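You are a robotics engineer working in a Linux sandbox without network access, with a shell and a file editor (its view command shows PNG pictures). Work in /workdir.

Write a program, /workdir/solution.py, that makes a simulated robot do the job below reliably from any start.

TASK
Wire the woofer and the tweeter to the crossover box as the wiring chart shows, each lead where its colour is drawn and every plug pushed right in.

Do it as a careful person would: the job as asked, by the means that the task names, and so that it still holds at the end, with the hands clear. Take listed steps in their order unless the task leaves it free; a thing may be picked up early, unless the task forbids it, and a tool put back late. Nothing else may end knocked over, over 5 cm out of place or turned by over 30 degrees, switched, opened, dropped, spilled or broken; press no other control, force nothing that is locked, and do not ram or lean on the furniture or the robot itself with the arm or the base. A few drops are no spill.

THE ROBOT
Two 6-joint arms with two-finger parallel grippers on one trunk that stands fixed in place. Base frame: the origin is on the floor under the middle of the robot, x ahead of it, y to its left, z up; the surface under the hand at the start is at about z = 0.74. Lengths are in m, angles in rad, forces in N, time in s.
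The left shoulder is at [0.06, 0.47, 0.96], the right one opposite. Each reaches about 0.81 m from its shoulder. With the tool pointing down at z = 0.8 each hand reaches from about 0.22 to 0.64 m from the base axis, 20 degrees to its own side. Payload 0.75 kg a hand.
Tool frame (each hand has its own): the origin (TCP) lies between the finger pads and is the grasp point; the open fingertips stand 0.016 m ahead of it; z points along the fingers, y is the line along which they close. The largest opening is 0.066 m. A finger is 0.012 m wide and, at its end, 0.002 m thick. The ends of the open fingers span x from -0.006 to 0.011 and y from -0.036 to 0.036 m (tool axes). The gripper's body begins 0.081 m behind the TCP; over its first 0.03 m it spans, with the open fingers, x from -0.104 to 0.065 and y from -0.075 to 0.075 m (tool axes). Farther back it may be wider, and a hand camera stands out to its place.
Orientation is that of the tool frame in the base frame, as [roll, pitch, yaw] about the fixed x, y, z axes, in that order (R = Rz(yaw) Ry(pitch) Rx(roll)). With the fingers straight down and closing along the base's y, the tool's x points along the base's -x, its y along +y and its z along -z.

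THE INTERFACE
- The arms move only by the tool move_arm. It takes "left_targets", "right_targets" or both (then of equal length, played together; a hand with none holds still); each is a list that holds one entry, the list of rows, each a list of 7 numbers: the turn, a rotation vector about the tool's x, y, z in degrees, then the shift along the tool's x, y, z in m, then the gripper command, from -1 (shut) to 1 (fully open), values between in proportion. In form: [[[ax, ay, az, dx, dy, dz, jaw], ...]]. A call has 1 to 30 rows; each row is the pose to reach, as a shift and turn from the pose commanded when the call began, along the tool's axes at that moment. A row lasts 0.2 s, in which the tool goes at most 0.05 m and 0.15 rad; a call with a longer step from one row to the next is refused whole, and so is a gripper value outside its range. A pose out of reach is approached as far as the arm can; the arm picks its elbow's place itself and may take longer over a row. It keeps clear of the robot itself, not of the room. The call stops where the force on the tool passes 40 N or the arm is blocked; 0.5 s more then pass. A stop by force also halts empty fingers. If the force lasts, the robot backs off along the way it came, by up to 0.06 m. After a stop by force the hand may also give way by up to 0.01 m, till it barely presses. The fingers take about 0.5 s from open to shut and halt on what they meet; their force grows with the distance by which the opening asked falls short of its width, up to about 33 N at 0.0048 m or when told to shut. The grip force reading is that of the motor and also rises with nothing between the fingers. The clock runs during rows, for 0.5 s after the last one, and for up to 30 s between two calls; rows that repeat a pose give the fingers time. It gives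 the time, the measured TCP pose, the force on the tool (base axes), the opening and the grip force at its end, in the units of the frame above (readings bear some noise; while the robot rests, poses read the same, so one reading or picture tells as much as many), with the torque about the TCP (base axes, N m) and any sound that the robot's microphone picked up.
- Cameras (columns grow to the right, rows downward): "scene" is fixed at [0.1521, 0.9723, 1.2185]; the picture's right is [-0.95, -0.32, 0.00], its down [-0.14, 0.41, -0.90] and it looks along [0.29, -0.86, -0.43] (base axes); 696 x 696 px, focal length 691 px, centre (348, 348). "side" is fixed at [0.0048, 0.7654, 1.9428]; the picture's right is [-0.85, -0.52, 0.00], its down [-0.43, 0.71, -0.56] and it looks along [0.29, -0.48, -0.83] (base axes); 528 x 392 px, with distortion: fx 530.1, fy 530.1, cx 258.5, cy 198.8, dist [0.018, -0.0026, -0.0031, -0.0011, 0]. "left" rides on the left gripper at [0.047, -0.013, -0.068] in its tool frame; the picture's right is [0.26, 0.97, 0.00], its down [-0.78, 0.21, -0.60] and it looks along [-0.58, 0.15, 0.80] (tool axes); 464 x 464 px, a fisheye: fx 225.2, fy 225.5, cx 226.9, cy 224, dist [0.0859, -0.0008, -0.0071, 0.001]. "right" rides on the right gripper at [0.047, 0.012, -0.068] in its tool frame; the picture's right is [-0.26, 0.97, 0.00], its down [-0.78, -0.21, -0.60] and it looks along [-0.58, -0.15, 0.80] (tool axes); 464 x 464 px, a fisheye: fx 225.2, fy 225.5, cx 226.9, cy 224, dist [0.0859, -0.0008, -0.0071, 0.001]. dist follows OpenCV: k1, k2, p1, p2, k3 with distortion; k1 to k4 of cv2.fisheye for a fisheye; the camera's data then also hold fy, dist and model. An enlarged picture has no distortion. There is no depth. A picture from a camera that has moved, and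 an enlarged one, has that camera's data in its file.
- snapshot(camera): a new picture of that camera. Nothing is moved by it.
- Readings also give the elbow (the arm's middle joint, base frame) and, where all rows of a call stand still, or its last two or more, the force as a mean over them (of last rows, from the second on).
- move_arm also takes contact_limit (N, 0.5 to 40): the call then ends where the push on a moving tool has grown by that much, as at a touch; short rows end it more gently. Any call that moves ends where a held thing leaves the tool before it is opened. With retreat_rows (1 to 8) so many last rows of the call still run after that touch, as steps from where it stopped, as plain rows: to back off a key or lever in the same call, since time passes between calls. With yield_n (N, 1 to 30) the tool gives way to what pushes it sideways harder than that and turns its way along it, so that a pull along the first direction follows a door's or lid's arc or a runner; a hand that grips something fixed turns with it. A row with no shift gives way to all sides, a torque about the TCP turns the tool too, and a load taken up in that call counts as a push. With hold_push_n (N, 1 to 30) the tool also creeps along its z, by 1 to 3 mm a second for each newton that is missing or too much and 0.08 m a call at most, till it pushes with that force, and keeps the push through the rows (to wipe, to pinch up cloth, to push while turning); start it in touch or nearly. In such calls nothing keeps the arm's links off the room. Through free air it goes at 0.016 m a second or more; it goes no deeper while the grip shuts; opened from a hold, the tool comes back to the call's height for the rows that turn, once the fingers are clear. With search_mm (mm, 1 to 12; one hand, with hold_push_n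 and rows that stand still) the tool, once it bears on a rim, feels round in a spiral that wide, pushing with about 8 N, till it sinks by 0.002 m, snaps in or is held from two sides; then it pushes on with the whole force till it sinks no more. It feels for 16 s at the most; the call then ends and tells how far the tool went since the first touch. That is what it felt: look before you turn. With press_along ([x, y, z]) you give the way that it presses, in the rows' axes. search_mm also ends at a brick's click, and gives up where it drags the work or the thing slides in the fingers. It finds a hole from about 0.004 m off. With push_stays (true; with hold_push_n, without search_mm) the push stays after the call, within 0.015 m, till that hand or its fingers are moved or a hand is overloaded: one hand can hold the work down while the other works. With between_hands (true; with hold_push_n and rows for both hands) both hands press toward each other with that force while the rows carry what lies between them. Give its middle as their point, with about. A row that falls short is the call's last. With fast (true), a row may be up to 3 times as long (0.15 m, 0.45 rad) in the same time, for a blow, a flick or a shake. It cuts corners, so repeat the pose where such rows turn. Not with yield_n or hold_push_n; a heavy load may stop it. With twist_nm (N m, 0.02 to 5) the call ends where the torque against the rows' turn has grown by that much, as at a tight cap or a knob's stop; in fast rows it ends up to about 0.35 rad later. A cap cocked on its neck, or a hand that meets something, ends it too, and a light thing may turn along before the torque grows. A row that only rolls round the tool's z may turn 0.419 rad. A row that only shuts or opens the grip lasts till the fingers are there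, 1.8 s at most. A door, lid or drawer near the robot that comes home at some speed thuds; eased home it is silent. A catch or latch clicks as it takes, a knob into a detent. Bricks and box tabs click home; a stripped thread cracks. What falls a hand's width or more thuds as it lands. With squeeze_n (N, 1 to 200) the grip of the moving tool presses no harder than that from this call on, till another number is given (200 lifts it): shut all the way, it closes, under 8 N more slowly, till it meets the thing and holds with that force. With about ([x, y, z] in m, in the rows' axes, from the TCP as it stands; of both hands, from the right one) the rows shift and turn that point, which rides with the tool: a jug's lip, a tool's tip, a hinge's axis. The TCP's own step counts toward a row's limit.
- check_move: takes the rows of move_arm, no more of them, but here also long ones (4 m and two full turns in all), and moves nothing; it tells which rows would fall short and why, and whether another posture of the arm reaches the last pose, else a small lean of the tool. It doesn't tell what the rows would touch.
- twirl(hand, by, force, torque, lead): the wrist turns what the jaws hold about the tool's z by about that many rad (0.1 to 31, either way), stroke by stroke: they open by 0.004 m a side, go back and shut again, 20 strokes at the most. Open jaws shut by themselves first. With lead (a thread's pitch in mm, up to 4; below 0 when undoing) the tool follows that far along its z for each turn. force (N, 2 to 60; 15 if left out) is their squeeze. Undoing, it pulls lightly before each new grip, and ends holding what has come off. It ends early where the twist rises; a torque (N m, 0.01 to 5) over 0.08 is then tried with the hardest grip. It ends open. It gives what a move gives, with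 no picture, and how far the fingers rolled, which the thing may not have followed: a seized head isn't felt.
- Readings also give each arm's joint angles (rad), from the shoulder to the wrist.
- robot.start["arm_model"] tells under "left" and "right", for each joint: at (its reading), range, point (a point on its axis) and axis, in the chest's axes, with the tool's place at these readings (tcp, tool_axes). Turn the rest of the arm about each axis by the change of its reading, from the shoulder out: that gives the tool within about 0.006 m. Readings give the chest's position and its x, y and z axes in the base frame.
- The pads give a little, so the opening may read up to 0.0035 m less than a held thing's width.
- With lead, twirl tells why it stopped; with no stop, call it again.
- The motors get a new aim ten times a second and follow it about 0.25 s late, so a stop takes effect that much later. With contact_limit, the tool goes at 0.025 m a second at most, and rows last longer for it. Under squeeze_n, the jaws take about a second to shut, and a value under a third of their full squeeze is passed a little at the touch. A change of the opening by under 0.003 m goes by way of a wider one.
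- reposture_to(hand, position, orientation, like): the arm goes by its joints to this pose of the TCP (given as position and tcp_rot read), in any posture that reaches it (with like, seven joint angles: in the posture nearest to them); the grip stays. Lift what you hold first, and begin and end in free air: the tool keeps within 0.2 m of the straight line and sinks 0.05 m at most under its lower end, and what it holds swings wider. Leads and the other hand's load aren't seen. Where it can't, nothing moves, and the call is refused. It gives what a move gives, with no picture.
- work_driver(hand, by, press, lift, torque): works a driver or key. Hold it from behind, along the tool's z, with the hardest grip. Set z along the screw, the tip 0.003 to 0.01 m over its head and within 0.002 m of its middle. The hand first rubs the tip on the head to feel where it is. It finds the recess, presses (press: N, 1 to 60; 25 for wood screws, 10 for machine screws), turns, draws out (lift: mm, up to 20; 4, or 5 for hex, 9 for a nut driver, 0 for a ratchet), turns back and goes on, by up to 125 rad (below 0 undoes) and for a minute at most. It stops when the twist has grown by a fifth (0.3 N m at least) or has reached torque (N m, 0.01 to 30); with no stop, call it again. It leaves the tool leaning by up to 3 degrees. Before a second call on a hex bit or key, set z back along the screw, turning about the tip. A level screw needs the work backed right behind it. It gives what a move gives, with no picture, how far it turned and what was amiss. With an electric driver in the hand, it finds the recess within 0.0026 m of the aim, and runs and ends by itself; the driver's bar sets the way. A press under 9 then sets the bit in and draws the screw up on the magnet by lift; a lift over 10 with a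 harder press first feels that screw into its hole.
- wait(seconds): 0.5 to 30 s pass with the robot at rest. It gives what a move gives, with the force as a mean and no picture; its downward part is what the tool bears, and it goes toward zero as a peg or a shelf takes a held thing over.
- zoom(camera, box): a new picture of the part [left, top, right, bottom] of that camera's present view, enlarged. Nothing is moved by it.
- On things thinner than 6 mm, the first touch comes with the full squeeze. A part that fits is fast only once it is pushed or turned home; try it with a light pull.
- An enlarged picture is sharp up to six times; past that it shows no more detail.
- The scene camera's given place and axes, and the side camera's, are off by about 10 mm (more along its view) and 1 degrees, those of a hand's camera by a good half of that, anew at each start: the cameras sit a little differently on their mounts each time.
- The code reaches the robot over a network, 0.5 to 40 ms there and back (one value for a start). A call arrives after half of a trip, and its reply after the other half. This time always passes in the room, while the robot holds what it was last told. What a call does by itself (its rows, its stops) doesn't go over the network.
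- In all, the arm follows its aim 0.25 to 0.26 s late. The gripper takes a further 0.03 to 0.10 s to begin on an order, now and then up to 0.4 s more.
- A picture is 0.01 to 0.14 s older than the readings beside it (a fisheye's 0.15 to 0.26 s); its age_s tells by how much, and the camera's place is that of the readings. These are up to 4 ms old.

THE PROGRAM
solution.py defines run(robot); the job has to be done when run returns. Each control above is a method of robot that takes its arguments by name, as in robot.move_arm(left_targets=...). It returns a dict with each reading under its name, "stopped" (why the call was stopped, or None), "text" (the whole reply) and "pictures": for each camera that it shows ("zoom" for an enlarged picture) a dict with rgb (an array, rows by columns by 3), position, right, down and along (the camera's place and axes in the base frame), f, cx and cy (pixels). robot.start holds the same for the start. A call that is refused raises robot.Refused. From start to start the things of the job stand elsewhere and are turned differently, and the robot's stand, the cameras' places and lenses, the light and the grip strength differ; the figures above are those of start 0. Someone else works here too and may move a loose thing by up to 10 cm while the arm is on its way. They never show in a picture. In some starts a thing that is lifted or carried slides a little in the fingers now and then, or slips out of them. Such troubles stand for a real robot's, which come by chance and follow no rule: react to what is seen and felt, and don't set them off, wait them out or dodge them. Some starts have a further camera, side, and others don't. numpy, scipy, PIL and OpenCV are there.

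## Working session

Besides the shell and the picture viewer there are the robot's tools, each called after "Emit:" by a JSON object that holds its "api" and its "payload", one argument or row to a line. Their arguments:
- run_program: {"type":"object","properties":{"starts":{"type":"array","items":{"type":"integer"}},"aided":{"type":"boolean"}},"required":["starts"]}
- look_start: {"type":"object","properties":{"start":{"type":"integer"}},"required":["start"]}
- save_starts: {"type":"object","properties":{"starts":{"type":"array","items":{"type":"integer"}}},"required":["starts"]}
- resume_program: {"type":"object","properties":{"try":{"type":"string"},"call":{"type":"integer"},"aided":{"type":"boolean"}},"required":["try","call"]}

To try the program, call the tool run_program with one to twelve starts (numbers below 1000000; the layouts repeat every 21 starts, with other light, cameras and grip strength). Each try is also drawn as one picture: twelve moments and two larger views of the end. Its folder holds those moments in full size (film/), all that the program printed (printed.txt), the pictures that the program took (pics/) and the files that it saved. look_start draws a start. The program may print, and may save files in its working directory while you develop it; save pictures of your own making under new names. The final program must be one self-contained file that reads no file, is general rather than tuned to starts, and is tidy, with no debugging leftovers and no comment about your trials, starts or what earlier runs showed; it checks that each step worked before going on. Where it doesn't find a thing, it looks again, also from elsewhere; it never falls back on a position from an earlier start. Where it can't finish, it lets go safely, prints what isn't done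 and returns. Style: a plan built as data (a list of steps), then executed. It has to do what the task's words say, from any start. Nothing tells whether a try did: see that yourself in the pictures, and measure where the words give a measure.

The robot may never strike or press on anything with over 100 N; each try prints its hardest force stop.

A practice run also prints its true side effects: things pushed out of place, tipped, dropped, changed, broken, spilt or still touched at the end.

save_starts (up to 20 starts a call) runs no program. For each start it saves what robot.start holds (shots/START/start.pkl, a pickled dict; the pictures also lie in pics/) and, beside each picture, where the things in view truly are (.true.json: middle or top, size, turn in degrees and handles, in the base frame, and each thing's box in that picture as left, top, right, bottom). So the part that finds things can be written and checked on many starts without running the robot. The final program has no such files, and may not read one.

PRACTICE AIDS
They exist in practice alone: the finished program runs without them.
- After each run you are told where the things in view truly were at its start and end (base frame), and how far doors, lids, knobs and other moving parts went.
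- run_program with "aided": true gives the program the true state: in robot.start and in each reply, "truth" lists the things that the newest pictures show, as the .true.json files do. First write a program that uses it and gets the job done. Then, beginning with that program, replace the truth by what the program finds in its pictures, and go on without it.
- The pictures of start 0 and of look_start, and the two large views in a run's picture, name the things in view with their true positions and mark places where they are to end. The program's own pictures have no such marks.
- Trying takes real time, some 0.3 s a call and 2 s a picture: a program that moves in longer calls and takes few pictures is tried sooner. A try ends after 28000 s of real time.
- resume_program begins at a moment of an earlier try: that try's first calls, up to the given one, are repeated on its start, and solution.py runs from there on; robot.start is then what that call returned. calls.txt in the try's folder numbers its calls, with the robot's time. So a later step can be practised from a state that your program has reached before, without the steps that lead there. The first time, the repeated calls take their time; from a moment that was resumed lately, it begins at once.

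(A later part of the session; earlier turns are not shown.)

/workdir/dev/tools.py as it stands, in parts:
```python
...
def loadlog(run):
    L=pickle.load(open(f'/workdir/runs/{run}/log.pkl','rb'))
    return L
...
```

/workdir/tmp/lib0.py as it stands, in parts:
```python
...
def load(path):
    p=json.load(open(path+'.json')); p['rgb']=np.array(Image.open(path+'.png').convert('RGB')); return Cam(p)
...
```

```bash
cd /workdir/dev; cat a_vision.py
```

```text
from collections import Counter, namedtuple
from dataclasses import dataclass, replace
from functools import cache

import cv2
import numpy as np
from scipy.optimize import least_squares
from scipy.spatial.transform import Rotation

MM = 0.001
DEG = np.pi / 180
TABLE = 0.74


class Trouble(Exception):
    """A step did not work; the text says what was seen or felt."""


# ---------------------------------------------------------------- poses


def pose(shift=(0, 0, 0), turn=(0, 0, 0)):
    """A 4x4 pose from a shift and a rotation vector."""
    T = np.eye(4)
    T[:3, :3] = cv2.Rodrigues(np.array(turn, float))[0]
    T[:3, 3] = shift
    return T


def inv(T):
    return np.linalg.inv(T)


def apply(T, points):
    return np.asarray(points) @ T[:3, :3].T + T[:3, 3]


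def turn_of(T):
    return Rotation.from_matrix(T[:3, :3]).as_rotvec()


def yaw_of(T):
    return np.arctan2(T[1, 0], T[0, 0])


def level(position, yaw):
    return pose(position, (0, 0, yaw))


def apart(first, second):
    return np.linalg.norm(first[:3, 3] - second[:3, 3])


def unit(v):
    return v / (np.linalg.norm(v, axis=-1, keepdims=True) + 1e-12)


def grid(*axes):
    return np.stack(np.meshgrid(*axes, indexing="ij"), -1).reshape(-1, len(axes))


def span(reach, step):
    n = int(round(reach / step))
    return np.arange(-n, n + 1) * step


# ---------------------------------------------------------------- pictures


class View:
    """One picture, its lens, and the camera's pose in the room."""

    def __init__(self, picture, place):
        rgb = picture["rgb"].astype(np.float32)
        lit = rgb[rgb[..., 1] >= np.percentile(rgb[..., 1], 55)] + 1
        self.rgb = rgb / np.median(lit / lit[:, 1:2], 0)
        self.place, self.maps = place, {}
        self.focal = np.array([picture["f"], picture.get("fy", picture["f"])])
        self.centre = np.array([picture["cx"], picture["cy"]])
        self.fisheye = picture["dist"] if picture.get("model") == "fisheye" else None
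        self.hidden = np.zeros(self.rgb.shape[:2], np.float32)
        if self.fisheye is not None:
            rows, columns = np.indices(self.hidden.shape)
            self.hidden[np.hypot(columns - self.centre[0], rows - self.centre[1]) > 1.19 * self.focal[0]] = 1

    def pixels(self, points):
        """Pixels of points given in the camera's frame."""
        if self.fisheye is None:
            return points[..., :2] / np.maximum(points[..., 2:], 1e-4) * self.focal + self.centre
        radius = np.hypot(points[..., 0], points[..., 1]) + 1e-12
        angle = np.arctan2(radius, points[..., 2])
        bent = angle * np.polyval([*self.fisheye[::-1], 1], np.minimum(angle, 1.3) ** 2)
        return points[..., :2] * (bent / radius)[..., None] * self.focal + self.centre

    def project(self, points):
        return self.pixels(apply(inv(self.place), points))

    def ray(self, pixel):
        """The unit direction, in the room, in which a pixel looks."""
        flat = (np.asarray(pixel, float) - self.centre) / self.focal
        if self.fisheye is not None:
            bent = angle = np.linalg.norm(flat) + 1e-9
            for _ in range(8):
                angle = bent / np.polyval([*self.fisheye[::-1], 1], angle ** 2)
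            flat = flat * np.tan(min(angle, 1.5)) / bent
        return self.place[:3, :3] @ unit(np.r_[flat, 1])

    def channel(self, weights):
        if weights not in self.maps:
            self.maps[weights] = cv2.GaussianBlur(self.rgb @ np.array(weights, np.float32), (0, 0), 0.9)
        return self.maps[weights]

    def tint(self, colour):
        if colour not in self.maps:
            self.maps[colour] = tint(self.rgb, colour)
        return self.maps[colour]


def sample(image, pixels):
    """Image values at an array of pixels; NaN outside the picture."""
    flat = (pixels - 0.5).astype(np.float32).reshape(-1, 2)
    rows = np.resize(flat, (len(flat) // 1024 + 1, 1024, 2))
    values = cv2.remap(image, rows, None, cv2.INTER_LINEAR, borderValue=(np.nan,) * 4)
    return values.reshape(-1, *image.shape[2:])[:len(flat)].reshape(pixels.shape[:-1] + image.shape[2:])


def hull_mask(view, solids, margin=0):
    """The pixels covered by convex solids, each given by its corners in the room."""
    mask = np.zeros(view.rgb.shape[:2], np.uint8)
    for corners in solids:
        between = (corners[:, None] + corners[None]).reshape(-1, 3) / 2
        pixels = np.clip(view.project(between) - 0.5, -3000, 3000)
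        cv2.fillConvexPoly(mask, cv2.convexHull(np.round(pixels).astype(np.int32)), 1)
    return cv2.dilate(mask, np.ones((2 * margin + 1,) * 2, np.uint8)).astype(np.float32)


def find_edges(image, pixels, normals, reach, contrast):
    """Along each normal, the place of the steepest rise within reach, and whether there is one."""
    steps = np.arange(-reach - 1, reach + 1.01, 0.5)
    profile = sample(image, pixels[:, None] + steps[None, :, None] * normals[:, None])
    rise = np.nan_to_num(profile[:, 2:] - profile[:, :-2])
    favour = 1 - 0.4 * (steps[2:-2] / reach) ** 2
    best = np.argmax(rise[:, 1:-1] * favour, axis=1) + 1
    before, peak, after = (rise[np.arange(len(rise)), best + k] for k in (-1, 0, 1))
    nudge = np.clip(0.5 * (before - after) / np.minimum(before - 2 * peak + after, -1e-6), -1, 1)
    found = (peak > contrast) & (peak >= 0.97 * np.maximum(before, after))
    return pixels + (steps[best + 1] + 0.5 * nudge)[:, None] * normals, found


class Fit:
    """A model's pose, refined until its outline lies on the picture's edges.

    outline(T) yields (points, pixel normals, image) for the model at pose T; the image rises
    across the edge along the normals. The pose is start @ pose(x), with spread as the prior on x.
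    """

    def __init__(self, view, outline, start, spread, reaches, first=None, contrast=3.0):
        spread = np.array(spread, float)
        x = np.zeros(6) if first is None else np.array(first, float)
        to_camera = inv(view.place) @ start
        for reach in reaches:
            T = start @ pose(x[:3], x[3:])
            parts = []
            for points, normals, image in outline(T):
                pixels = view.project(apply(T, points))
                seen = sample(view.hidden, pixels) < 0.5
                edges, found = find_edges(image, pixels, normals, reach, contrast)
                parts.append((points, normals, edges, seen, found & seen))
            points, normals, edges, seen, found = (np.concatenate(p) for p in zip(*parts))

            def misses(x):
                return np.sum((view.pixels(apply(to_camera @ pose(x[:3], x[3:]), points)) - edges) * normals, 1)

            for _ in range(4):
                miss = misses(x)
                slope = np.stack([(misses(x + step) - miss) / 1e-6 for step in np.eye(6) * 1e-6], 1)
                weight = found / (1 + (miss / (0.3 * reach)) ** 2) ** 2 / max(0.3 * reach, 0.8) ** 2
                knowledge = slope.T @ (slope * weight[:, None]) + np.diag(spread ** -2)
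                x = x - np.linalg.solve(knowledge, slope.T @ (weight * miss) + x / spread ** 2)
        self.pose = start @ pose(x[:3], x[3:])
        self.change = x
        self.points, self.seen = points, seen
        self.good = found & (np.abs(misses(x)) < 0.45 * reaches[-1])
        self.share = self.good.sum() / max(seen.sum(), 1)
        self.covariance = np.linalg.inv(knowledge)


def flat_normals(view, T, points, tangents, outward):
    """Pixel normals of model edges, pointing the way that outward does."""
    at = view.project(apply(T, points))
    along = view.project(apply(T, points + 1e-4 * tangents)) - at
    normals = unit(np.c_[along[:, 1], -along[:, 0]])
    away = view.project(apply(T, points + 1e-4 * outward)) - at
    return normals * np.sign(np.sum(normals * away, 1))[:, None]


# ---------------------------------------------------------------- the fingers

# One finger in the tool frame, y counted outward from its pad: three straight edges of its
# outline with the side on which they are free, and two convex solids that cover it.
FINGER_EDGES = MM * np.array([[[8.64, 0, 16.04], [-1.1, 0, 16.04]],
                              [[-1.1, 0, 16.04], [-17.37, 4.38, -30.7]],
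                              [[13.15, 11.24, -5.7], [8.64, 2.15, 16.04]]])
FINGER_FREE = np.array([[0, -1, 0], [0, -1, 0], [0, 1, 1]])
FINGER_SOLIDS = [MM * np.array([[8.64, 0, 16], [-1.1, 0, 16], [8.64, 2.2, 16], [-1.1, 2.2, 16], [-25.5, 6.6, -54],
                                [-25.5, 24, -54], [19.5, 4.8, -36], [19.5, 23, -36]]),
                 MM * np.array([[x, y, z] for x, z in ((19, -33), (26, -38), (29, -45), (29, -53), (24, -64), (14, -80),
                                                       (-22, -80), (-25, -52))
                                for y in (0.1 * (16 - z), 23.5)])]


def both_fingers(points, opening):
    right = points + [0, opening / 2, 0]
    return [right, right * [1, -1, 1]]


def finger_solids(tool, opening):
    return [apply(tool, s) for solid in FINGER_SOLIDS for s in both_fingers(solid, opening)]


def calibrate_mount(picture, nominal, opening):
    """The camera's true pose in the tool frame, from where the fingers show; None if they don't."""
    view = View(picture, np.eye(4))
    image = view.channel((0.34, 0.33, 0.33))
    ends = np.concatenate(both_fingers(FINGER_EDGES, opening))
    share = np.linspace(0.12, 0.88, 14)[None, :, None]
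    on_tool = (ends[:, :1] * (1 - share) + ends[:, 1:] * share).reshape(-1, 3)
    points = apply(inv(nominal), on_tool)
    tangents = np.repeat(unit(ends[:, 1] - ends[:, 0]), 14, 0) @ nominal[:3, :3]
    outward = np.repeat(np.r_[FINGER_FREE, FINGER_FREE * [1, -1, 1]], 14, 0) @ nominal[:3, :3]

    def outline(T):
        return [(points, flat_normals(view, T, points, tangents, outward), image)]

    shifts = grid(span(12 * MM, MM), span(12 * MM, MM), span(21 * MM, 1.5 * MM))
    pixels = view.pixels(points[None] + shifts[:, None])
    step = outline(np.eye(4))[0][1] * view.focal[0] / 110
    score = np.nansum(np.clip(sample(image, pixels + step) - sample(image, pixels - step), -50, 50), 1)
    fit = Fit(view, outline, np.eye(4), [6 * MM] * 3 + [0.5 * DEG] * 3, (6, 3, 2, 1.5),
              first=np.r_[shifts[np.argmax(score)], 0, 0, 0])
    return nominal @ inv(fit.pose) if fit.share > 0.7 else None


# ---------------------------------------------------------------- a pair of sockets

# The pair's frame lies on the panel midway between its sockets: x into the box, y left, z up.
SOCKET_HEIGHT = 0.039
SOCKET_SIDE = 26 * MM
DISC = 11 * MM


def pair_marks():
    """Points and outward normals on the two discs and on the + and - printed under them."""
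    points, outward = [], []
    for side in (1, -1):
        for angle in np.linspace(0, 2 * np.pi, 48, endpoint=False):
            outward.append(np.array([0, np.cos(angle), np.sin(angle)]))
            points.append([0, side * SOCKET_SIDE, 0] + DISC * outward[-1])
        middle = np.array([0, side * SOCKET_SIDE, -24 * MM])
        y, z = np.eye(3)[1:]
        for along, across in ((y, z), (z, y))[:2 if side > 0 else 1]:
            for s in (1, -1):
                for t in (-4.8, -3, 3, 4.8):
                    points.append(middle + MM * (t * along + 1.3 * s * across))
                    outward.append(s * across)
                for t in (-0.3, 0.3):
                    points.append(middle + MM * (6 * s * along + t * across))
                    outward.append(s * along)
    return np.array(points), np.array(outward)


MARKS, MARKS_OUT = pair_marks()
ON_RED_DISC = np.arange(len(MARKS)) < 48


def pair_scores(view, poses, gap=1.3 * MM):
    """How well each pose lays the pair's marks on dark-to-light edges, from 0 to 1."""
    in_camera = inv(view.place) @ poses

    def at(points):
        return view.pixels(points @ in_camera[:, :3, :3].transpose(0, 2, 1) + in_camera[:, None, :3, 3])

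    rgb = cv2.GaussianBlur(view.rgb, (0, 0), 0.7) + 8
    inner, outer = sample(rgb, at(MARKS - gap * MARKS_OUT)), sample(rgb, at(MARKS + gap * MARKS_OUT))
    edge = np.clip(np.log(outer[..., 1] / inner[..., 1]) / 0.45, -1, 1)
    red = np.log(inner[..., 0] / inner[..., 1] * outer[..., 1] / outer[..., 0]) > 0.35
    edge = np.where(red == ON_RED_DISC, edge, np.minimum(edge, 0))
    seen = sample(view.hidden, at(MARKS)) < 0.5
    return np.nansum(edge * seen, 1) / np.maximum(seen.sum(1), 0.4 * len(MARKS))


def fit_pair(view, guess, spread, first=None):
    image = view.channel((0, 1, 0))
    tangents = np.cross(MARKS_OUT, [1, 0, 0])
    scale = view.focal[0] / np.linalg.norm(guess[:3, 3] - view.place[:3, 3])

    def outline(T):
        return [(MARKS, flat_normals(view, T, MARKS, tangents, MARKS_OUT), image)]

    reaches = [max(r * MM * scale, 1.5) for r in (2.5, 1.5, 0.8, 0.4, 0.3)]
    return Fit(view, outline, guess, spread, reaches, first)


def find_pairs(view):
    """Every pair of sockets that the picture shows, as fits."""
    rgb = cv2.GaussianBlur(view.rgb, (0, 0), 0.7) + 8
    red = (rgb[..., 0] > 1.9 * rgb[..., 1]) & (rgb[..., 0] > 1.7 * rgb[..., 2]) & (view.hidden < 0.5)
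    eye, fits = view.place[:3, 3], []
    for contour in cv2.findContours(red.astype(np.uint8), cv2.RETR_EXTERNAL, cv2.CHAIN_APPROX_NONE)[0]:
        if cv2.contourArea(contour) < 25:
            continue
        middle, sizes, _ = cv2.minAreaRect(contour)
        ray = view.ray(np.add(middle, 0.5))
        width = np.linalg.norm(view.ray(np.add(middle, [0.5 + max(sizes) / 2, 0.5])) - ray) * 2
        if min(sizes) < 0.3 * max(sizes) or ray[0] < 0.2:
            continue
        poses = []
        for distance in 2 * DISC / width * np.exp(span(0.3, 0.04)):
            spot = eye + distance * ray
            if abs(spot[2] - TABLE - SOCKET_HEIGHT) < 0.02 + 0.1 * distance:
                poses += [level(spot, yaw) @ pose(turn=(roll, 0, 0)) @ pose((0, -SOCKET_SIDE, 0))
                          for yaw in span(30 * DEG, 7.5 * DEG) for roll in span(6 * DEG, 2 * DEG)]
        if not poses:
            continue
        scores = pair_scores(view, np.array(poses))
        if scores.max() > 0.4:
            fit = fit_pair(view, poses[np.argmax(scores)], [0.03] * 3 + [6 * DEG, 6 * DEG, 15 * DEG])
            if fit.good.sum() > 0.55 * len(MARKS):
                fits.append(fit)
    return fits


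# ---------------------------------------------------------------- a plug

# The plug's frame lies in the middle of its barrel: x along the pin, z up.
PIN = 18 * MM
FRONT = 15 * MM
TIP = np.array([FRONT + PIN, 0, 0])
HALF_WIDTH = 6 * MM
GOLD = (-0.5, -0.5, 1)
# Channel weights in which each colour is darker than the table.
COLOURS = {"red": (-1, 0.5, 0.5), "black": (0.34, 0.33, 0.33), "yellow": GOLD, "blue": (0.8, 0.2, -1)}


def ring(x, radius, squareness=2.0):
    angle = np.linspace(0, 2 * np.pi, 24, endpoint=False)
    c, s = np.cos(angle), np.sin(angle)
    r = radius / (np.abs(c) ** squareness + np.abs(s) ** squareness) ** (1 / squareness)
    return MM * np.c_[np.full(24, x), r * c, r * s]


PLUG_SOLIDS = [np.r_[ring(15, 5.3, 4), ring(14.3, 6, 4), ring(-14.3, 6, 4), ring(-15, 5.3, 4)],
               np.r_[ring(-15, 3.8), ring(-25, 2.7)],
               np.r_[ring(15, 1.7), ring(31.5, 1.7), ring(33, 1.0)]]
CABLE_END = np.r_[ring(-21, 2.2), ring(-27, 3.5)]


def plug_outline(view, colour, pin=True, roll=15 * DEG):
    """The outline function of a plug: the rim of the union of its sleeve, pin and barrel, which is rolled that far."""
    images = [view.channel(COLOURS[colour])] * 2 + [view.channel(GOLD)] * pin
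    solids = [apply(pose(turn=(roll, 0, 0)), solid) for solid in [*PLUG_SOLIDS, CABLE_END]]

    def outline(T):
        corners = [view.project(apply(T, solid)).astype(np.float32) for solid in solids]
        rims = [cv2.convexHull(c, returnPoints=False)[:, 0] for c in corners]
        parts = []
        for k, (solid, image) in enumerate(zip(solids, images)):
            loop = np.r_[rims[k], rims[k][0]]
            way = np.r_[0, np.cumsum(np.linalg.norm(np.diff(corners[k][loop], axis=0), axis=1))]
            marks = np.linspace(0, way[-1], (90, 36, 44)[k], endpoint=False) + 1e-3
            side = np.searchsorted(way, marks) - 1
            share = ((marks - way[side]) / np.diff(way)[side])[:, None]
            points = solid[loop[side]] * (1 - share) + solid[loop[side + 1]] * share
            along = corners[k][loop[side + 1]] - corners[k][loop[side]]
            normals = unit(np.c_[along[:, 1], -along[:, 0]])
            pixels = view.project(apply(T, points))
            free = np.array([all(cv2.pointPolygonTest(corners[j][rims[j]], tuple(p), True) < -1.5
                                 for j in range(len(corners)) if j != k) for p in pixels])
            parts.append((points[free], normals[free], image))
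        return parts

    return outline


def fit_plug(view, colour, guess, spread, first=None, pin=True):
    """The best fit of a plug, whose squarish barrel may be rolled any way."""
    scale = view.focal[0] / np.linalg.norm(guess[:3, 3] - view.place[:3, 3])
    reaches, fits = [max(r * MM * scale, 1.5) for r in (2, 1.3, 0.8, 0.6, 0.5)], []
    for roll in np.array([0, 15, -15, 30, -30, 45]) * DEG:
        fits.append(Fit(view, plug_outline(view, colour, pin, roll), guess, spread, reaches, first, contrast=1.5))
        if fits[-1].share > 0.88:
            break
    return max(fits, key=lambda fit: fit.share)


def track_plug(view, colour, guess, shifts, turns, spread, pin=True):
    """A fit of a plug that lies near the guess, begun at the best of so many shifts and turns in its own frame."""
    scale = view.focal[0] / np.linalg.norm(guess[:3, 3] - view.place[:3, 3])
    outline, best = plug_outline(view, colour, pin), (-np.inf, None)
    for turn in turns:
        T, score = guess @ pose(turn=turn), 0
        for points, normals, image in outline(T):
            pixels = view.project(apply(T, points)[None] + (shifts @ guess[:3, :3].T)[:, None])
            step = normals * max(0.7 * MM * scale, 1.0)
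            rise = np.nan_to_num(sample(image, pixels + step) - sample(image, pixels - step))
            score += np.sum(np.tanh(rise / 15) * (sample(view.hidden, pixels) < 0.5), 1)
        if score.max() > best[0]:
            best = score.max(), np.r_[shifts[np.argmax(score)], turn]
    return fit_plug(view, colour, guess, spread, best[1], pin)


def tint(rgb, colour):
    """How much each pixel looks like a colour, from 0 to 1. For black only differences count: 1 is much darker."""
    r, g, b = np.moveaxis(np.nan_to_num(rgb, nan=200) + 8, -1, 0)
    if colour == "black":
        top = np.maximum(np.maximum(r, g), b)
        coloured = np.clip(4 - 6 * np.minimum(np.minimum(r, g), b) / top, 0, 1)
        return ((1 - coloured) * np.log(260 / top) / 0.5).astype(np.float32)
    if colour == "red":
        value = np.minimum(0.74 - np.maximum(g, b) / r, b / g - 0.65)
    elif colour == "yellow":
        value = np.minimum(0.8 - b / g, g / r - 0.66)
    else:
        value = 0.78 - r / b
    return np.clip(0.5 + 5 * value, 0, 1).astype(np.float32)


def best_plug_pose(view, colour, poses, shifts):
    """The score, up to about 1, and the pose at which a plug's outline best parts its colour from the rest."""
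    scale = view.focal[0] / np.linalg.norm(poses[0][:3, 3] - view.place[:3, 3])
    body, gold = view.tint(colour), view.tint("yellow")
    outline, best = plug_outline(view, colour), (-1, None)
    fan = np.c_[grid(np.arange(0, 12, 3), span(6, 1.5)), np.zeros(36)].reshape(4, 9, 3) * MM
    for T in poses:
        score = 0
        for (points, normals, _), image, gap in zip(outline(T), (body, body, gold), (2.0, 1.8, 1.5)):
            pixels = view.project(apply(T, points)[None] + shifts[:, None])
            step = normals * max(gap * MM * scale, 1.0)
            drop = np.clip(np.nan_to_num(sample(image, pixels - step) - sample(image, pixels + step)), -1, 1)
            score += np.sum(drop * (sample(view.hidden, pixels) < 0.5), 1) / 130
        T = pose(shifts[np.argmax(score)]) @ T
        behind, ahead = (np.nan_to_num(sample(body, view.project(apply(T, fan + [x, 0, 0])))).max(1).mean()
                         for x in (-41 * MM, 41 * MM))
        score = score.max() + 0.15 * np.clip(behind - ahead, -1, 1)
        if score > best[0]:
            best = score, T
    return best


def find_bars(image, step):
    """The (index, direction) of the barrel-sized bars that stand out in a map of the table."""
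    for operation, size in ((cv2.MORPH_OPEN, 3), (cv2.MORPH_CLOSE, 5), (cv2.MORPH_OPEN, 7)):
        image = cv2.morphologyEx(image, operation, cv2.getStructuringElement(cv2.MORPH_ELLIPSE, (size, size)))
    cells = grid(span(21 * MM, step), span(21 * MM, step))
    yaws, responses = np.arange(0, 180, 15) * DEG, []
    for yaw in yaws:
        along, across = (cells @ level((0, 0, 0), yaw)[:2, :2]).T
        bars = [(np.abs(along) < 14 * MM) & (np.abs(across - side) < half)
                for side, half in ((0, 5 * MM), (14 * MM, 2.5 * MM), (-14 * MM, 2.5 * MM))]
        core, left, right = (cv2.filter2D(image, -1, (bar / bar.sum()).reshape(2 * [int(len(cells) ** 0.5)])) for bar in bars)
        responses.append(core - np.maximum(left, right))
    best = np.max(responses, 0)
    best, bars = best * (best >= cv2.dilate(best, np.ones((9, 9), np.uint8))), []
    while best.max() > 0.3 and len(bars) < 8:
        row, column = np.unravel_index(np.argmax(best), best.shape)
        bars.append(((row, column), yaws[np.argmax([r[row, column] for r in responses])]))
        cv2.circle(best, (int(column), int(row)), int(16 * MM / step), 0, -1)
    return bars


def find_plugs(view, colours, on_bench):
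    """The plugs that lie where on_bench(points) allows, as (colour, score, fit)."""
    step, height, eye = 1.5 * MM, TABLE + HALF_WIDTH, view.place[:3, 3]
    reach = span(1.5 * (eye[2] - height), step)
    spots = np.c_[grid(reach, reach) + eye[:2], np.full(len(reach) ** 2, height)].reshape(len(reach), -1, 3)
    pixels = view.project(spots)
    usable = (sample(view.hidden, pixels) < 0.5) & on_bench(spots.reshape(-1, 3)).reshape(len(reach), -1)
    if not usable.any():
        return []
    crop = np.ix_(*(np.flatnonzero(usable.any(axis)) for axis in (1, 0)))
    spots, from_above, found = spots[crop], sample(view.rgb, pixels[crop]), []
    shifts = grid(span(7.5 * MM, 1.5 * MM), span(7.5 * MM, 1.5 * MM), [0])
    for colour in colours:
        for cell, direction in find_bars(tint(from_above, colour) * usable[crop], step):
            yaws = direction + np.r_[span(22.5, 7.5), 180 + span(22.5, 7.5)] * DEG
            score, guess = best_plug_pose(view, colour, [level(spots[cell], yaw) for yaw in yaws], shifts)
            if score > 0.45:
                spread = [5 * MM, 5 * MM, 1.5 * MM, 3 * DEG, 2 * DEG, 10 * DEG]
                fit = fit_plug(view, colour, guess, spread)
                found.append((colour, 0.6 * score + 0.4 * fit.share, fit))
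    return found


# ---------------------------------------------------------------- the chart


def read_chart(view, crossover):
    """The colour drawn at each socket from left to right, or None.

    A level line across the chart just under its sockets meets eight strokes, two of each colour.
    """
    across, up = span(0.24, MM)[::-1], np.arange(0.03, 0.35, MM)
    spots = apply(crossover, np.insert(grid(up, across)[:, ::-1], 0, 0.25, axis=1))
    pixels = view.project(spots).reshape(len(up), len(across), 2)
    rgb, clear = sample(view.rgb, pixels), sample(view.hidden, pixels) < 0.5
    tints = {colour: tint(rgb, colour) for colour in COLOURS}
    tints["black"] = 0.85 * cv2.morphologyEx(tints["black"], cv2.MORPH_TOPHAT, np.ones((15, 15), np.uint8))
    strokes = {colour: (image > 0.5) & clear for colour, image in tints.items()}
    chromatic = np.any([mask for colour, mask in strokes.items() if colour != "black"], 0)
    strokes["black"] &= cv2.dilate(chromatic.astype(np.uint8), np.ones((5, 7), np.uint8)) == 0
    votes = Counter()
    for row in range(len(up)):
        met = []
        for colour, mask in strokes.items():
            ends = np.flatnonzero(np.diff(np.r_[0, mask[row], 0])).reshape(-1, 2)
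            met += [(first, colour) for first, last in ends if 2 <= last - first <= 12]
        order = tuple(colour for _, colour in sorted(met))
        if sorted(order) == sorted(2 * list(COLOURS)):
            votes[order] += 1
    ranked = votes.most_common(2) + [(None, 0)] * 2
    return ranked[0][0] if ranked[0][1] >= max(4, 3 * ranked[1][1]) else None
```

```bash
cd /workdir/dev; cat t16.py tl.py tools.py tr.py gr.py show.py; ls ../runs
```

```text
"""reach and order on the layouts"""
from lay import *
from types import SimpleNamespace as S
import time, types
m=types.ModuleType('sol'); sys.modules['sol']=m
m.note=lambda *a,**k:None
for p in ('a_vision.py','b_arm.py','c_bench.py','d_job.py'): exec(compile(open('/workdir/dev/'+p).read(),p,'exec'),m.__dict__)
globals().update({k:v for k,v in m.__dict__.items() if k[:2]!='__'})
for k in range(21):
    try: pairs,loose,leads,box,T=layout(k)
    except KeyError: continue
    job=Job(S(start=pickle.load(open(f'/workdir/shots/{k}/start.pkl','rb'))))
    job.pairs=pairs; job.chart=('red','black','red','black','yellow','blue','blue','yellow')
    job.loose={c:[(1,p@pose((-.015,0,0))) for p in v] for c,v in loose.items()}
    if any(len(v)!=2 for v in loose.values()): print(k,'incomplete'); continue
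    order=[s.arguments[0] for s in job.wiring_steps()]
    out=''; more=''
    for i in order:
        p=job.plug_for(i); holds=job.socket_holds(i); h=job.best_hold(p,holds)
        out+=f" {i}:{h.arm.side[0]}{np.arctan2(h.plug[2,0],-h.plug[0,0])/DEG:.0f}/{abs(h.lean)/DEG:.0f}/{h.skew/DEG:.0f}{"n" if h.opening<AJAR else ""}({h.cost:.1f}/{easiest(holds).cost:.1f})"
        if h.cost>easiest(holds).cost+1.5:
            t=time.time(); mh=job.moving_hold(p,i); mh.arm.read=mh.arm.posture(p@inv(mh.taken))
            job.loose[job.chart[i]]=[e for e in job.loose[job.chart[i]] if e[1] is not p]
            s=job.free_spot(mh); h=job.best_hold(s,holds)
            more+=f"\n      move {i} by {mh.arm.side} ({mh.cost:.1f}) {dict(job.grips_tried)} {p[:2,3]} {yaw_of(p)/DEG:.0f} -> {s[:2,3]} {yaw_of(s)/DEG:.0f} then {h.arm.side} {h.cost:.1f}  {time.time()-t:.1f}s"
        job.loose[job.chart[i]]=[e for e in job.loose[job.chart[i]] if e[1] is not p]
        job.gaps[i]=0
    print(k,out+more)
"""tl.py RUN [first last]: a timeline of a run"""
from tools import *
run=sys.argv[1]
if not os.path.exists('/workdir/runs/'+run): run=os.path.basename(sorted(glob.glob('/workdir/runs/'+run+'*'))[-1])
L=loadlog(run)
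a=int(sys.argv[2]) if len(sys.argv)>2 else 0; b=int(sys.argv[3]) if len(sys.argv)>3 else 10**6
full=len(sys.argv)>4
t=0; steps=[]
K=np.r_[[1000]*3,[57.3]*3]
def flush():
    global steps
    if steps:
        r=[e for e in steps if e['what']=='run']; p=[e for e in steps if e['what']=='push']
        if full:
            for e in steps: print('     ',e['call'],e['what'],(e['tip']*1000).round(1),e['force'].round(1),round(e.get('owed',0)*1000,1))
        elif p: print(f"    {steps[0]['call']}-{steps[-1]['call']} run->{(r[-1]['tip']*1000).round(1) if r else ''} push n={len(p)} end {(p[-1]['tip']*1000).round(1)} F {p[-1]['force'].round(0)} minFx {min(e['force'][0] for e in p):.0f} owed {p[-1]['owed']*1000:.1f}")
    steps=[]
for e in L:
    if e['kind']=='send': t=e['reply']['t']
    if not a<=e['call']<=b: continue
    k=e['kind']
    if k=='step' and e['what'] in('run','push'): steps.append(e); continue
    if k in('send','go','look'):
        if k=='send' and e['reply']['stopped']: flush(); print('   ',e['call'],'STOP',e['reply']['stopped'][:100])
        continue
    flush()
    if k=='step': print(e['call'],f't={t:.0f}',e['name'])
    elif k=='trouble': print('   ',e['call'],'TROUBLE',e['text'][:150])
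    elif k=='hold': print('   ',e['call'],'hold',e['side'],f"cost {e['cost']:.2f} lean {e['lean']*57.3:.0f} pitch {np.arctan2(e['plug'][2,0],-e['plug'][0,0])*57.3:.0f}",*([f"skew {e['skew']*57.3:.0f} op {e['opening']*1000:.0f} at",(e['at'][:2,3]*1000).round(),round(np.arctan2(e['at'][1,0],e['at'][0,0])*57.3)] if 'skew' in e else []))
    elif k=='fit' and (full or e['what'] in('gap',) or e['share']<0.7): print('   ',e['call'],e['what'],e.get('index',''),e.get('colour',''),f"{e['share']:.2f}",(e['change']*K).round(1))
    elif k=='lay': print('   ',e['call'],'lay',(e['at'][:3,3]*1000).round(),'->',(e['spot'][:2,3]*1000).round())
    elif k=='plugs' and full: print('   ',e['call'],'plugs',[(c,round(s,2),(T[:2,3]*1000).round(),round(np.arctan2(T[1,0],T[0,0])*57.3)) for c,s,T,_ in e['found']])
flush(); print('t',t)
import sys, pickle, json, glob, os
sys.path.insert(0,'/workdir/dev')
from PIL import Image
import numpy as np, cv2
np.set_printoptions(linewidth=200,suppress=True,precision=2)
def loadpic(path):
    p=json.load(open(path+'.json')); p['rgb']=np.array(Image.open(path+'.png').convert('RGB')); return p
def given(p):
    T=np.eye(4); u,_,v=np.linalg.svd(np.array([p['right'],p['down'],p['along']],float).T); T[:3,:3]=u@v; T[:3,3]=p['position']; return T
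def montage(ims,cols,size=464,out='/workdir/tmp/m.jpg'):
    o=[]
    for im in ims:
        im=np.clip(im,0,255).astype(np.uint8)
        if im.ndim==2: im=np.dstack([im]*3)
        h,w=im.shape[:2]; k=size/max(h,w)
        im=cv2.resize(im,(int(w*k),int(h*k)),interpolation=cv2.INTER_AREA if k<1 else cv2.INTER_CUBIC)
        c=np.zeros((size,size,3),np.uint8); c[:im.shape[0],:im.shape[1]]=im; o.append(c)
    while len(o)%cols: o.append(np.zeros_like(o[0]))
    Image.fromarray(np.vstack([np.hstack(o[i:i+cols]) for i in range(0,len(o),cols)])).save(out,quality=88)
def draw(view,fits=(),hidden=None,text='',gamma=0.8,k=1):
    im=(255*np.clip(view.rgb/255,0,1)**gamma).astype(np.uint8).copy()
    if k!=1: im=cv2.resize(im,None,fx=k,fy=k,interpolation=cv2.INTER_CUBIC)
    if hidden is not None:
        cv2.drawContours(im,[(c*k).astype(np.int32) for c in cv2.findContours((hidden>.5).astype(np.uint8),cv2.RETR_LIST,cv2.CHAIN_APPROX_NONE)[0]],-1,(255,0,255),1)
    for f in fits:
        q=view.project(f.points@f.pose[:3,:3].T+f.pose[:3,3])*k
        for p,g,s in zip(q,f.good,f.seen):
            if np.all(np.abs(p)<5000): cv2.circle(im,(int((p[0]-.5)*16),int((p[1]-.5)*16)),14,(0,255,0) if g else (255,128,0) if s else (0,200,255),-1,cv2.LINE_AA,4)
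    for i,t in enumerate(text.split('\n')): cv2.putText(im,t,(3,13+14*i),0,0.42,(0,0,0),3); cv2.putText(im,t,(3,13+14*i),0,0.42,(255,255,0),1)
    return im
def loadlog(run):
    L=pickle.load(open(f'/workdir/runs/{run}/log.pkl','rb'))
    return L
def pic_of(e):
    p=dict(e['pic']); p['rgb']=cv2.imdecode(p['rgb'],1); return p
def ns(*parts):
    import types
    m=types.ModuleType('ns_'+str(len(sys.modules))); sys.modules[m.__name__]=m; g=m.__dict__; g['note']=lambda *a,**k:None
    for p in parts: exec(compile(open('/workdir/dev/'+p).read(),p,'exec'),g)
    return {k:v for k,v in g.items() if k[:2]!='__'}
def plot(series,xl,yl,title='',size=300,lines=False):
    im=np.full((size,size,3),255,np.uint8)
    f=lambda x,y:(int((x-xl[0])/(xl[1]-xl[0])*size),int(size-(y-yl[0])/(yl[1]-yl[0])*size))
    cv2.line(im,f(0,yl[0]),f(0,yl[1]),(180,)*3); cv2.line(im,f(xl[0],0),f(xl[1],0),(180,)*3); cv2.rectangle(im,(0,0),(size-1,size-1),(0,0,0))
    cols=[(255,0,0),(0,0,255),(0,160,0),(200,120,0),(160,0,160),(0,160,160)]
    for k,(X,Y) in enumerate(series):
        P=[f(np.clip(x,*xl),np.clip(y,*yl)) for x,y in zip(X,Y)]
        for p in P: cv2.circle(im,p,2,cols[k%6],-1)
        if lines: cv2.polylines(im,[np.array(P)],False,cols[k%6])
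    cv2.putText(im,title,(3,12),0,.4,(0,0,0)); return im
"""tr.py RUN first last [colours]: true places of plugs over time (printed when they change)"""
from tools import *
run=sys.argv[1]
if not os.path.exists('/workdir/runs/'+run): run=os.path.basename(sorted(glob.glob('/workdir/runs/'+run+'*'))[-1])
L=loadlog(run); a,b=int(sys.argv[2]),int(sys.argv[3]); cols=sys.argv[4].split(',') if len(sys.argv)>4 else ['red','black','yellow','blue']
prev={}
for e in L:
    if not a<=e['call']<=b or not e.get('truth'): continue
    for c in cols:
        P=[t for t in e['truth'] if t['name']==c+' plug']
        cur=[(np.round(np.array(t['centre'])*1000),round(t.get('yaw',0)),t.get('tilt')) for t in P]
        new=[p for p in cur if not any(np.abs(p[0]-q[0]).max()<6 for q in prev.get(c,[]))]
        if new:
            print(e['call'],e['kind'],c,[(p[0].astype(int).tolist(),p[1],p[2]) for p in cur])
            prev[c]=cur if len(cur)==2 else cur+prev.get(c,[])[:1]
"""gr.py RUN first last: moves in detail"""
from tools import *
run=sys.argv[1]; L=loadlog(run); a,b=int(sys.argv[2]),int(sys.argv[3]); F=None
for e in L:
    if e['kind']=='send': F=e['reply'][e['side']+'_wrist_force']; op=e['reply'][e['side']+'_grip_width']
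    if not a<=e['call']<=b: continue
    if e['kind']=='go': print(e['call'],'go',(e['goal'][:3,3]*1000).round(),'off',((e['tool'][:3,3]-e['goal'][:3,3])*1000).round(1),'F',F,'op',round(op*1000,1))
    if e['kind']=='fit' and e['what'] in('follow','hold'): print(e['call'],e['what'],f"{e['share']:.2f}",(e['pose'][:3,3]*1000).round(1),round(np.degrees(np.arctan2(e['pose'][1,0],e['pose'][0,0]))))
    if e['kind']=='trouble': print(e['call'],e['text'])
"""show.py RUN first last [cols size]: the looks of a run with the fits made on them"""
from tools import *
from types import SimpleNamespace as S
g=ns('a_vision.py')
run=sys.argv[1]
if not os.path.exists('/workdir/runs/'+run): run=os.path.basename(sorted(glob.glob('/workdir/runs/'+run+'*'))[-1])
L=loadlog(run)
sel=sys.argv[2]
cols=int(sys.argv[3]) if len(sys.argv)>3 else 4; size=int(sys.argv[4]) if len(sys.argv)>4 else 400
looks=[i for i,e in enumerate(L) if e['kind']=='look']
if ':' in sel:
    a,b=sel.split(':'); a=int(a or 0); b=int(b or 10**6)
    pick=looks[a:] if a<0 else [i for i in looks if a<=L[i]['call']<=b]
else: pick=[i for i in looks if str(L[i]['call']) in sel.split(',')]
ims=[]
for i in pick:
    e=L[i]; v=g['View'](pic_of(e),e['tool']@e['mount'])
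    v.hidden+=g['hull_mask'](v,g['finger_solids'](e['tool'],e['opening']),1)
    fits=[];txt=f"{e['call']} {e['side']} op{e['opening']*1000:.1f}"
    for f in L[i+1:]:
        if f['kind']=='look': break
        if 'fits' in f:
            fits+=[S(pose=a,points=b,good=c,seen=d) for a,b,c,d in f['fits']]
            if f['kind']=='fit': txt+=f"\n{f['what']} {f['share']:.2f} "+(np.array2string(f['change']*np.r_[[1000]*3,[57.3]*3],precision=1) if 'change' in f else '')
            else: txt+='\n'+' '.join(f"{c} {s:.2f}/{sh:.2f}" for c,s,_,sh in f['found'])
    ims.append(draw(v,fits,hidden=v.hidden,text=txt,gamma=0.7,k=size/464))
montage(ims,min(cols,len(ims)),size)
print(len(ims),'pictures')
003_start0
004_start0
005_start0
005_start5
005_start9
006_start1
006_start16
006_start8
007_start0
008_start0
009_start0
010_start0
011_start0
012_start0
013_start0
014_start0
014_start1
014_start13
014_start6
015_start22
015_start23
015_start27
015_start29
015_start32
015_start34
016_start23
016_start24
016_start25
016_start27
016_start28
016_start31
016_start33
016_start34
016_start35
016_start36
016_start38
016_start39
```

```bash
cd /workdir/dev; cat > t22.py <<'EOF'
from tools import *
rows=[]
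for run in sorted(glob.glob('/workdir/runs/01[456]_*')):
    L=loadlog(os.path.basename(run))
    for e in L:
        if e['kind']=='go' and 'want' in e:
            rows.append(np.r_[e['want'],e['read'],(e['tool'][:3,3]-e['goal'][:3,3])*1000,e['goal'][:3,3]])
R=np.array(rows); print(R.shape)
np.set_printoptions(precision=3)
print('want min',R[:,:6].min(0),'max',R[:,:6].max(0))
print('read min',R[:,6:12].min(0),'max',R[:,6:12].max(0))
for lo in np.arange(1.0,1.32,0.02):
    m=(R[:,1]>=lo)&(R[:,1]<lo+0.02)
    if m.any(): print(f'shoulder {lo:.2f} n={m.sum()} miss z median {np.median(R[m,14]):.1f} max {R[m,14].max():.1f}  elbow {R[m,2].min():.2f}..{R[m,2].max():.2f}')
for lo in np.arange(0.2,0.9,0.05):
    m=(R[:,2]>=lo)&(R[:,2]<lo+0.05)
    if m.any(): print(f'elbow {lo:.2f} n={m.sum()} miss median {np.median(np.linalg.norm(R[m,12:15],axis=1)):.1f} max {np.linalg.norm(R[m,12:15],axis=1).max():.1f} shoulder {R[m,1].min():.2f}..{R[m,1].max():.2f}')
s=pickle.load(open('/workdir/shots/0/start.pkl','rb')); print(np.array(s['arm_model']['left']['range']))
EOF
python3 t22.py
```

```text
(9499, 18)
want min [-0.598 -0.739 -0.176 -1.598  0.179 -3.285] max [1.366 1.406 2.777 2.226 2.165 3.027]
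read min [-0.658 -0.755  0.274 -1.643  0.176 -3.061] max [1.366 1.263 2.772 2.224 1.944 3.029]
shoulder 1.00 n=56 miss z median -0.5 max 2.4  elbow 0.62..1.03
shoulder 1.02 n=23 miss z median -0.5 max 3.6  elbow 0.59..1.01
shoulder 1.04 n=22 miss z median -0.9 max 3.9  elbow 0.54..0.94
shoulder 1.06 n=20 miss z median -0.0 max 2.1  elbow 0.58..0.95
shoulder 1.08 n=13 miss z median 0.0 max 4.7  elbow 0.51..0.92
shoulder 1.10 n=14 miss z median -0.6 max 7.9  elbow 0.48..0.78
shoulder 1.12 n=16 miss z median -0.1 max 3.5  elbow 0.37..0.76
shoulder 1.14 n=11 miss z median 0.0 max 21.5  elbow 0.37..0.71
shoulder 1.16 n=17 miss z median -0.4 max 2.1  elbow 0.54..0.66
shoulder 1.18 n=20 miss z median 0.1 max 38.1  elbow 0.27..0.61
shoulder 1.20 n=20 miss z median 0.6 max 17.3  elbow 0.48..0.59
shoulder 1.22 n=19 miss z median 0.5 max 54.2  elbow 0.43..0.58
shoulder 1.24 n=14 miss z median -0.3 max 45.7  elbow 0.24..0.57
shoulder 1.26 n=20 miss z median -0.5 max 56.5  elbow 0.19..0.45
shoulder 1.28 n=7 miss z median -0.5 max 0.1  elbow 0.31..0.42
elbow 0.20 n=1 miss median 46.2 max 46.2 shoulder 1.25..1.25
elbow 0.25 n=1 miss median 68.1 max 68.1 shoulder 1.19..1.19
elbow 0.30 n=6 miss median 4.1 max 13.6 shoulder 1.18..1.30
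elbow 0.35 n=5 miss median 6.6 max 11.2 shoulder 1.12..1.28
elbow 0.40 n=26 miss median 2.8 max 57.8 shoulder 1.24..1.28
elbow 0.45 n=17 miss median 2.4 max 23.2 shoulder 1.12..1.25
elbow 0.50 n=26 miss median 2.4 max 31.6 shoulder 1.06..1.24
elbow 0.55 n=32 miss median 2.5 max 41.1 shoulder 1.03..1.24
elbow 0.60 n=23 miss median 1.7 max 21.5 shoulder 1.01..1.18
elbow 0.65 n=15 miss median 1.6 max 10.0 shoulder 0.97..1.16
elbow 0.70 n=27 miss median 1.2 max 8.2 shoulder 0.81..1.15
elbow 0.75 n=29 miss median 2.2 max 11.4 shoulder 0.77..1.13
elbow 0.80 n=55 miss median 2.1 max 19.6 shoulder 0.77..1.09
elbow 0.85 n=52 miss median 2.6 max 19.0 shoulder 0.81..1.09
[[-3.054  3.054]
 [-1.815  1.222]
 [ 0.     0.   ]
 [ 0.035  3.107]
 [-3.054  3.054]
 [-1.833  2.199]
 [-3.054  3.054]]
```

```bash
cd /workdir/dev; cat > t22.py <<'EOF'
from tools import *
np.set_printoptions(precision=3)
for run in sorted(glob.glob('/workdir/runs/01[456]_*')):
    L=loadlog(os.path.basename(run)); st=L[0]['start']
    J=None; out=[]
    for e in L:
        if e['kind']=='send': J=e['reply'][e['side']+'_joint angles']
        if e['kind']=='go' and e['want'][1]>1.17:
            out.append(f"   {e['call']} {e['side'][0]} want {e['want'][1]:.3f} {e['want'][2]:.3f} read {e['read'][1]:.3f} {e['read'][2]:.3f} J {J[1]} {J[3]} sag {e['sag'][1]:.3f} hd {e['heading'][1]:.0f} miss {((e['tool'][:3,3]-e['goal'][:3,3])*1000).round(0)} at {e['goal'][:3,3]}")
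    if out:
        print(os.path.basename(run), st['arm_model']['left']['range'][1], st['chest position'])
        print('\n'.join(out[:4]+out[-2:] if len(out)>6 else out))
EOF
python3 t22.py
```

```text
014_start1 [-1.81514, 1.22173] [-0.0, -0.0001, 0.9602]
   559 l want 1.387 -0.176 read 1.016 0.585 J 1.014 0.586 sag -0.007 hd -1 miss [-15.  15.  -6.] at [0.467 0.087 0.868]
014_start13 [-1.81514, 1.22173] [-0.0, -0.0001, 0.96]
   292 l want 1.186 0.274 read 1.182 0.274 J 1.201 0.234 sag 0.013 hd 1 miss [-49.  47.  -8.] at [0.501 0.042 0.868]
014_start6 [-1.81514, 1.22173] [-0.0001, -0.0002, 0.9602]
   470 r want 1.180 0.602 read 1.190 0.581 J 1.189 0.583 sag -0.012 hd 1 miss [0. 2. 0.] at [0.541 0.039 0.792]
   471 r want 1.194 0.574 read 1.202 0.557 J 1.199 0.564 sag -0.019 hd 1 miss [-0.  1. -0.] at [0.544 0.039 0.792]
   472 r want 1.206 0.549 read 1.204 0.556 J 1.199 0.564 sag -0.017 hd 1 miss [-2.  1. -1.] at [0.546 0.039 0.792]
   473 r want 1.208 0.546 read 1.203 0.558 J 1.201 0.562 sag -0.013 hd 1 miss [-1. -0. -1.] at [0.546 0.039 0.792]
   610 r want 1.250 0.412 read 1.196 0.510 J 1.19 0.52 sag 0.073 hd 1 miss [-1. -2.  2.] at [ 0.474 -0.025  0.782]
   612 r want 1.285 0.422 read 1.233 0.528 J 1.229 0.536 sag 0.124 hd 1 miss [-2.  0. -0.] at [ 0.473 -0.025  0.758]
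015_start23 [-1.81514, 1.22173] [0.0001, 0.0001, 0.96]
   305 r want 1.272 0.195 read 1.137 0.278 J 1.161 0.229 sag 0.020 hd 1 miss [ 2.  8. 56.] at [0.337 0.061 0.828]
   306 r want 1.238 0.435 read 1.228 0.275 J 1.229 0.276 sag -0.053 hd 1 miss [10. 17. 54.] at [0.35  0.054 0.777]
   309 r want 1.219 0.490 read 1.185 0.553 J 1.185 0.553 sag -0.020 hd 1 miss [-2. -3.  2.] at [0.348 0.052 0.772]
   310 r want 1.238 0.498 read 1.200 0.499 J 1.204 0.492 sag -0.026 hd 1 miss [ 2.  6. 22.] at [0.352 0.05  0.758]
   437 r want 1.274 0.426 read 1.263 0.437 J 1.264 0.436 sag -0.086 hd 1 miss [-1.  1.  4.] at [0.561 0.043 0.791]
   440 r want 1.180 0.538 read 1.198 0.531 J 1.199 0.529 sag -0.030 hd -1 miss [  0.  -3. -11.] at [0.554 0.043 0.814]
015_start27 [-1.81514, 1.22173] [-0.0001, -0.0001, 0.9601]
   383 r want 1.171 0.638 read 1.178 0.626 J 1.176 0.628 sag -0.015 hd 1 miss [ 1.  1. -0.] at [0.55  0.039 0.791]
   384 r want 1.192 0.596 read 1.181 0.618 J 1.18 0.621 sag -0.010 hd 1 miss [-2.  0. -0.] at [0.554 0.04  0.791]
   385 r want 1.194 0.592 read 1.196 0.582 J 1.194 0.586 sag -0.021 hd 1 miss [-1.  1.  1.] at [0.554 0.04  0.791]
   386 r want 1.210 0.559 read 1.197 0.577 J 1.196 0.579 sag -0.024 hd 1 miss [-2. -1.  1.] at [0.555 0.042 0.791]
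   581 r want 1.194 0.591 read 1.179 0.587 J 1.176 0.59 sag -0.006 hd 1 miss [ 3.  2. 10.] at [ 0.417 -0.023  0.758]
   583 r want 1.195 0.589 read 1.178 0.597 J 1.176 0.597 sag -0.005 hd 1 miss [3. 2. 8.] at [ 0.417 -0.023  0.758]
016_start23 [-1.81514, 1.22173] [0.0001, 0.0001, 0.96]
   297 r want 1.180 0.592 read 1.178 0.599 J 1.18 0.597 sag -0.010 hd 1 miss [ 1. -0. -1.] at [0.433 0.029 0.778]
   300 r want 1.173 0.622 read 1.187 0.616 J 1.189 0.611 sag -0.023 hd -1 miss [-1. -2. -7.] at [0.434 0.027 0.773]
   301 r want 1.215 0.585 read 1.198 0.563 J 1.201 0.559 sag -0.023 hd 1 miss [ 4.  6. 17.] at [0.441 0.025 0.759]
   303 r want 1.216 0.584 read 1.199 0.601 J 1.197 0.602 sag -0.023 hd 1 miss [-0. -1.  5.] at [0.441 0.024 0.759]
   305 r want 1.215 0.587 read 1.201 0.572 J 1.199 0.576 sag -0.026 hd 1 miss [ 2.  4. 13.] at [0.441 0.024 0.759]
016_start27 [-1.81514, 1.22173] [-0.0001, -0.0001, 0.9601]
   359 l want 1.236 0.580 read 1.196 0.580 J 1.197 0.578 sag -0.022 hd 1 miss [ 5. -5. 28.] at [ 0.496 -0.067  0.759]
   361 l want 1.240 0.571 read 1.208 0.538 J 1.204 0.545 sag -0.034 hd 1 miss [  5. -10.  34.] at [ 0.497 -0.067  0.759]
   363 l want 1.240 0.571 read 1.208 0.570 J 1.206 0.576 sag -0.033 hd 1 miss [ 5. -5. 24.] at [ 0.496 -0.068  0.759]
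```

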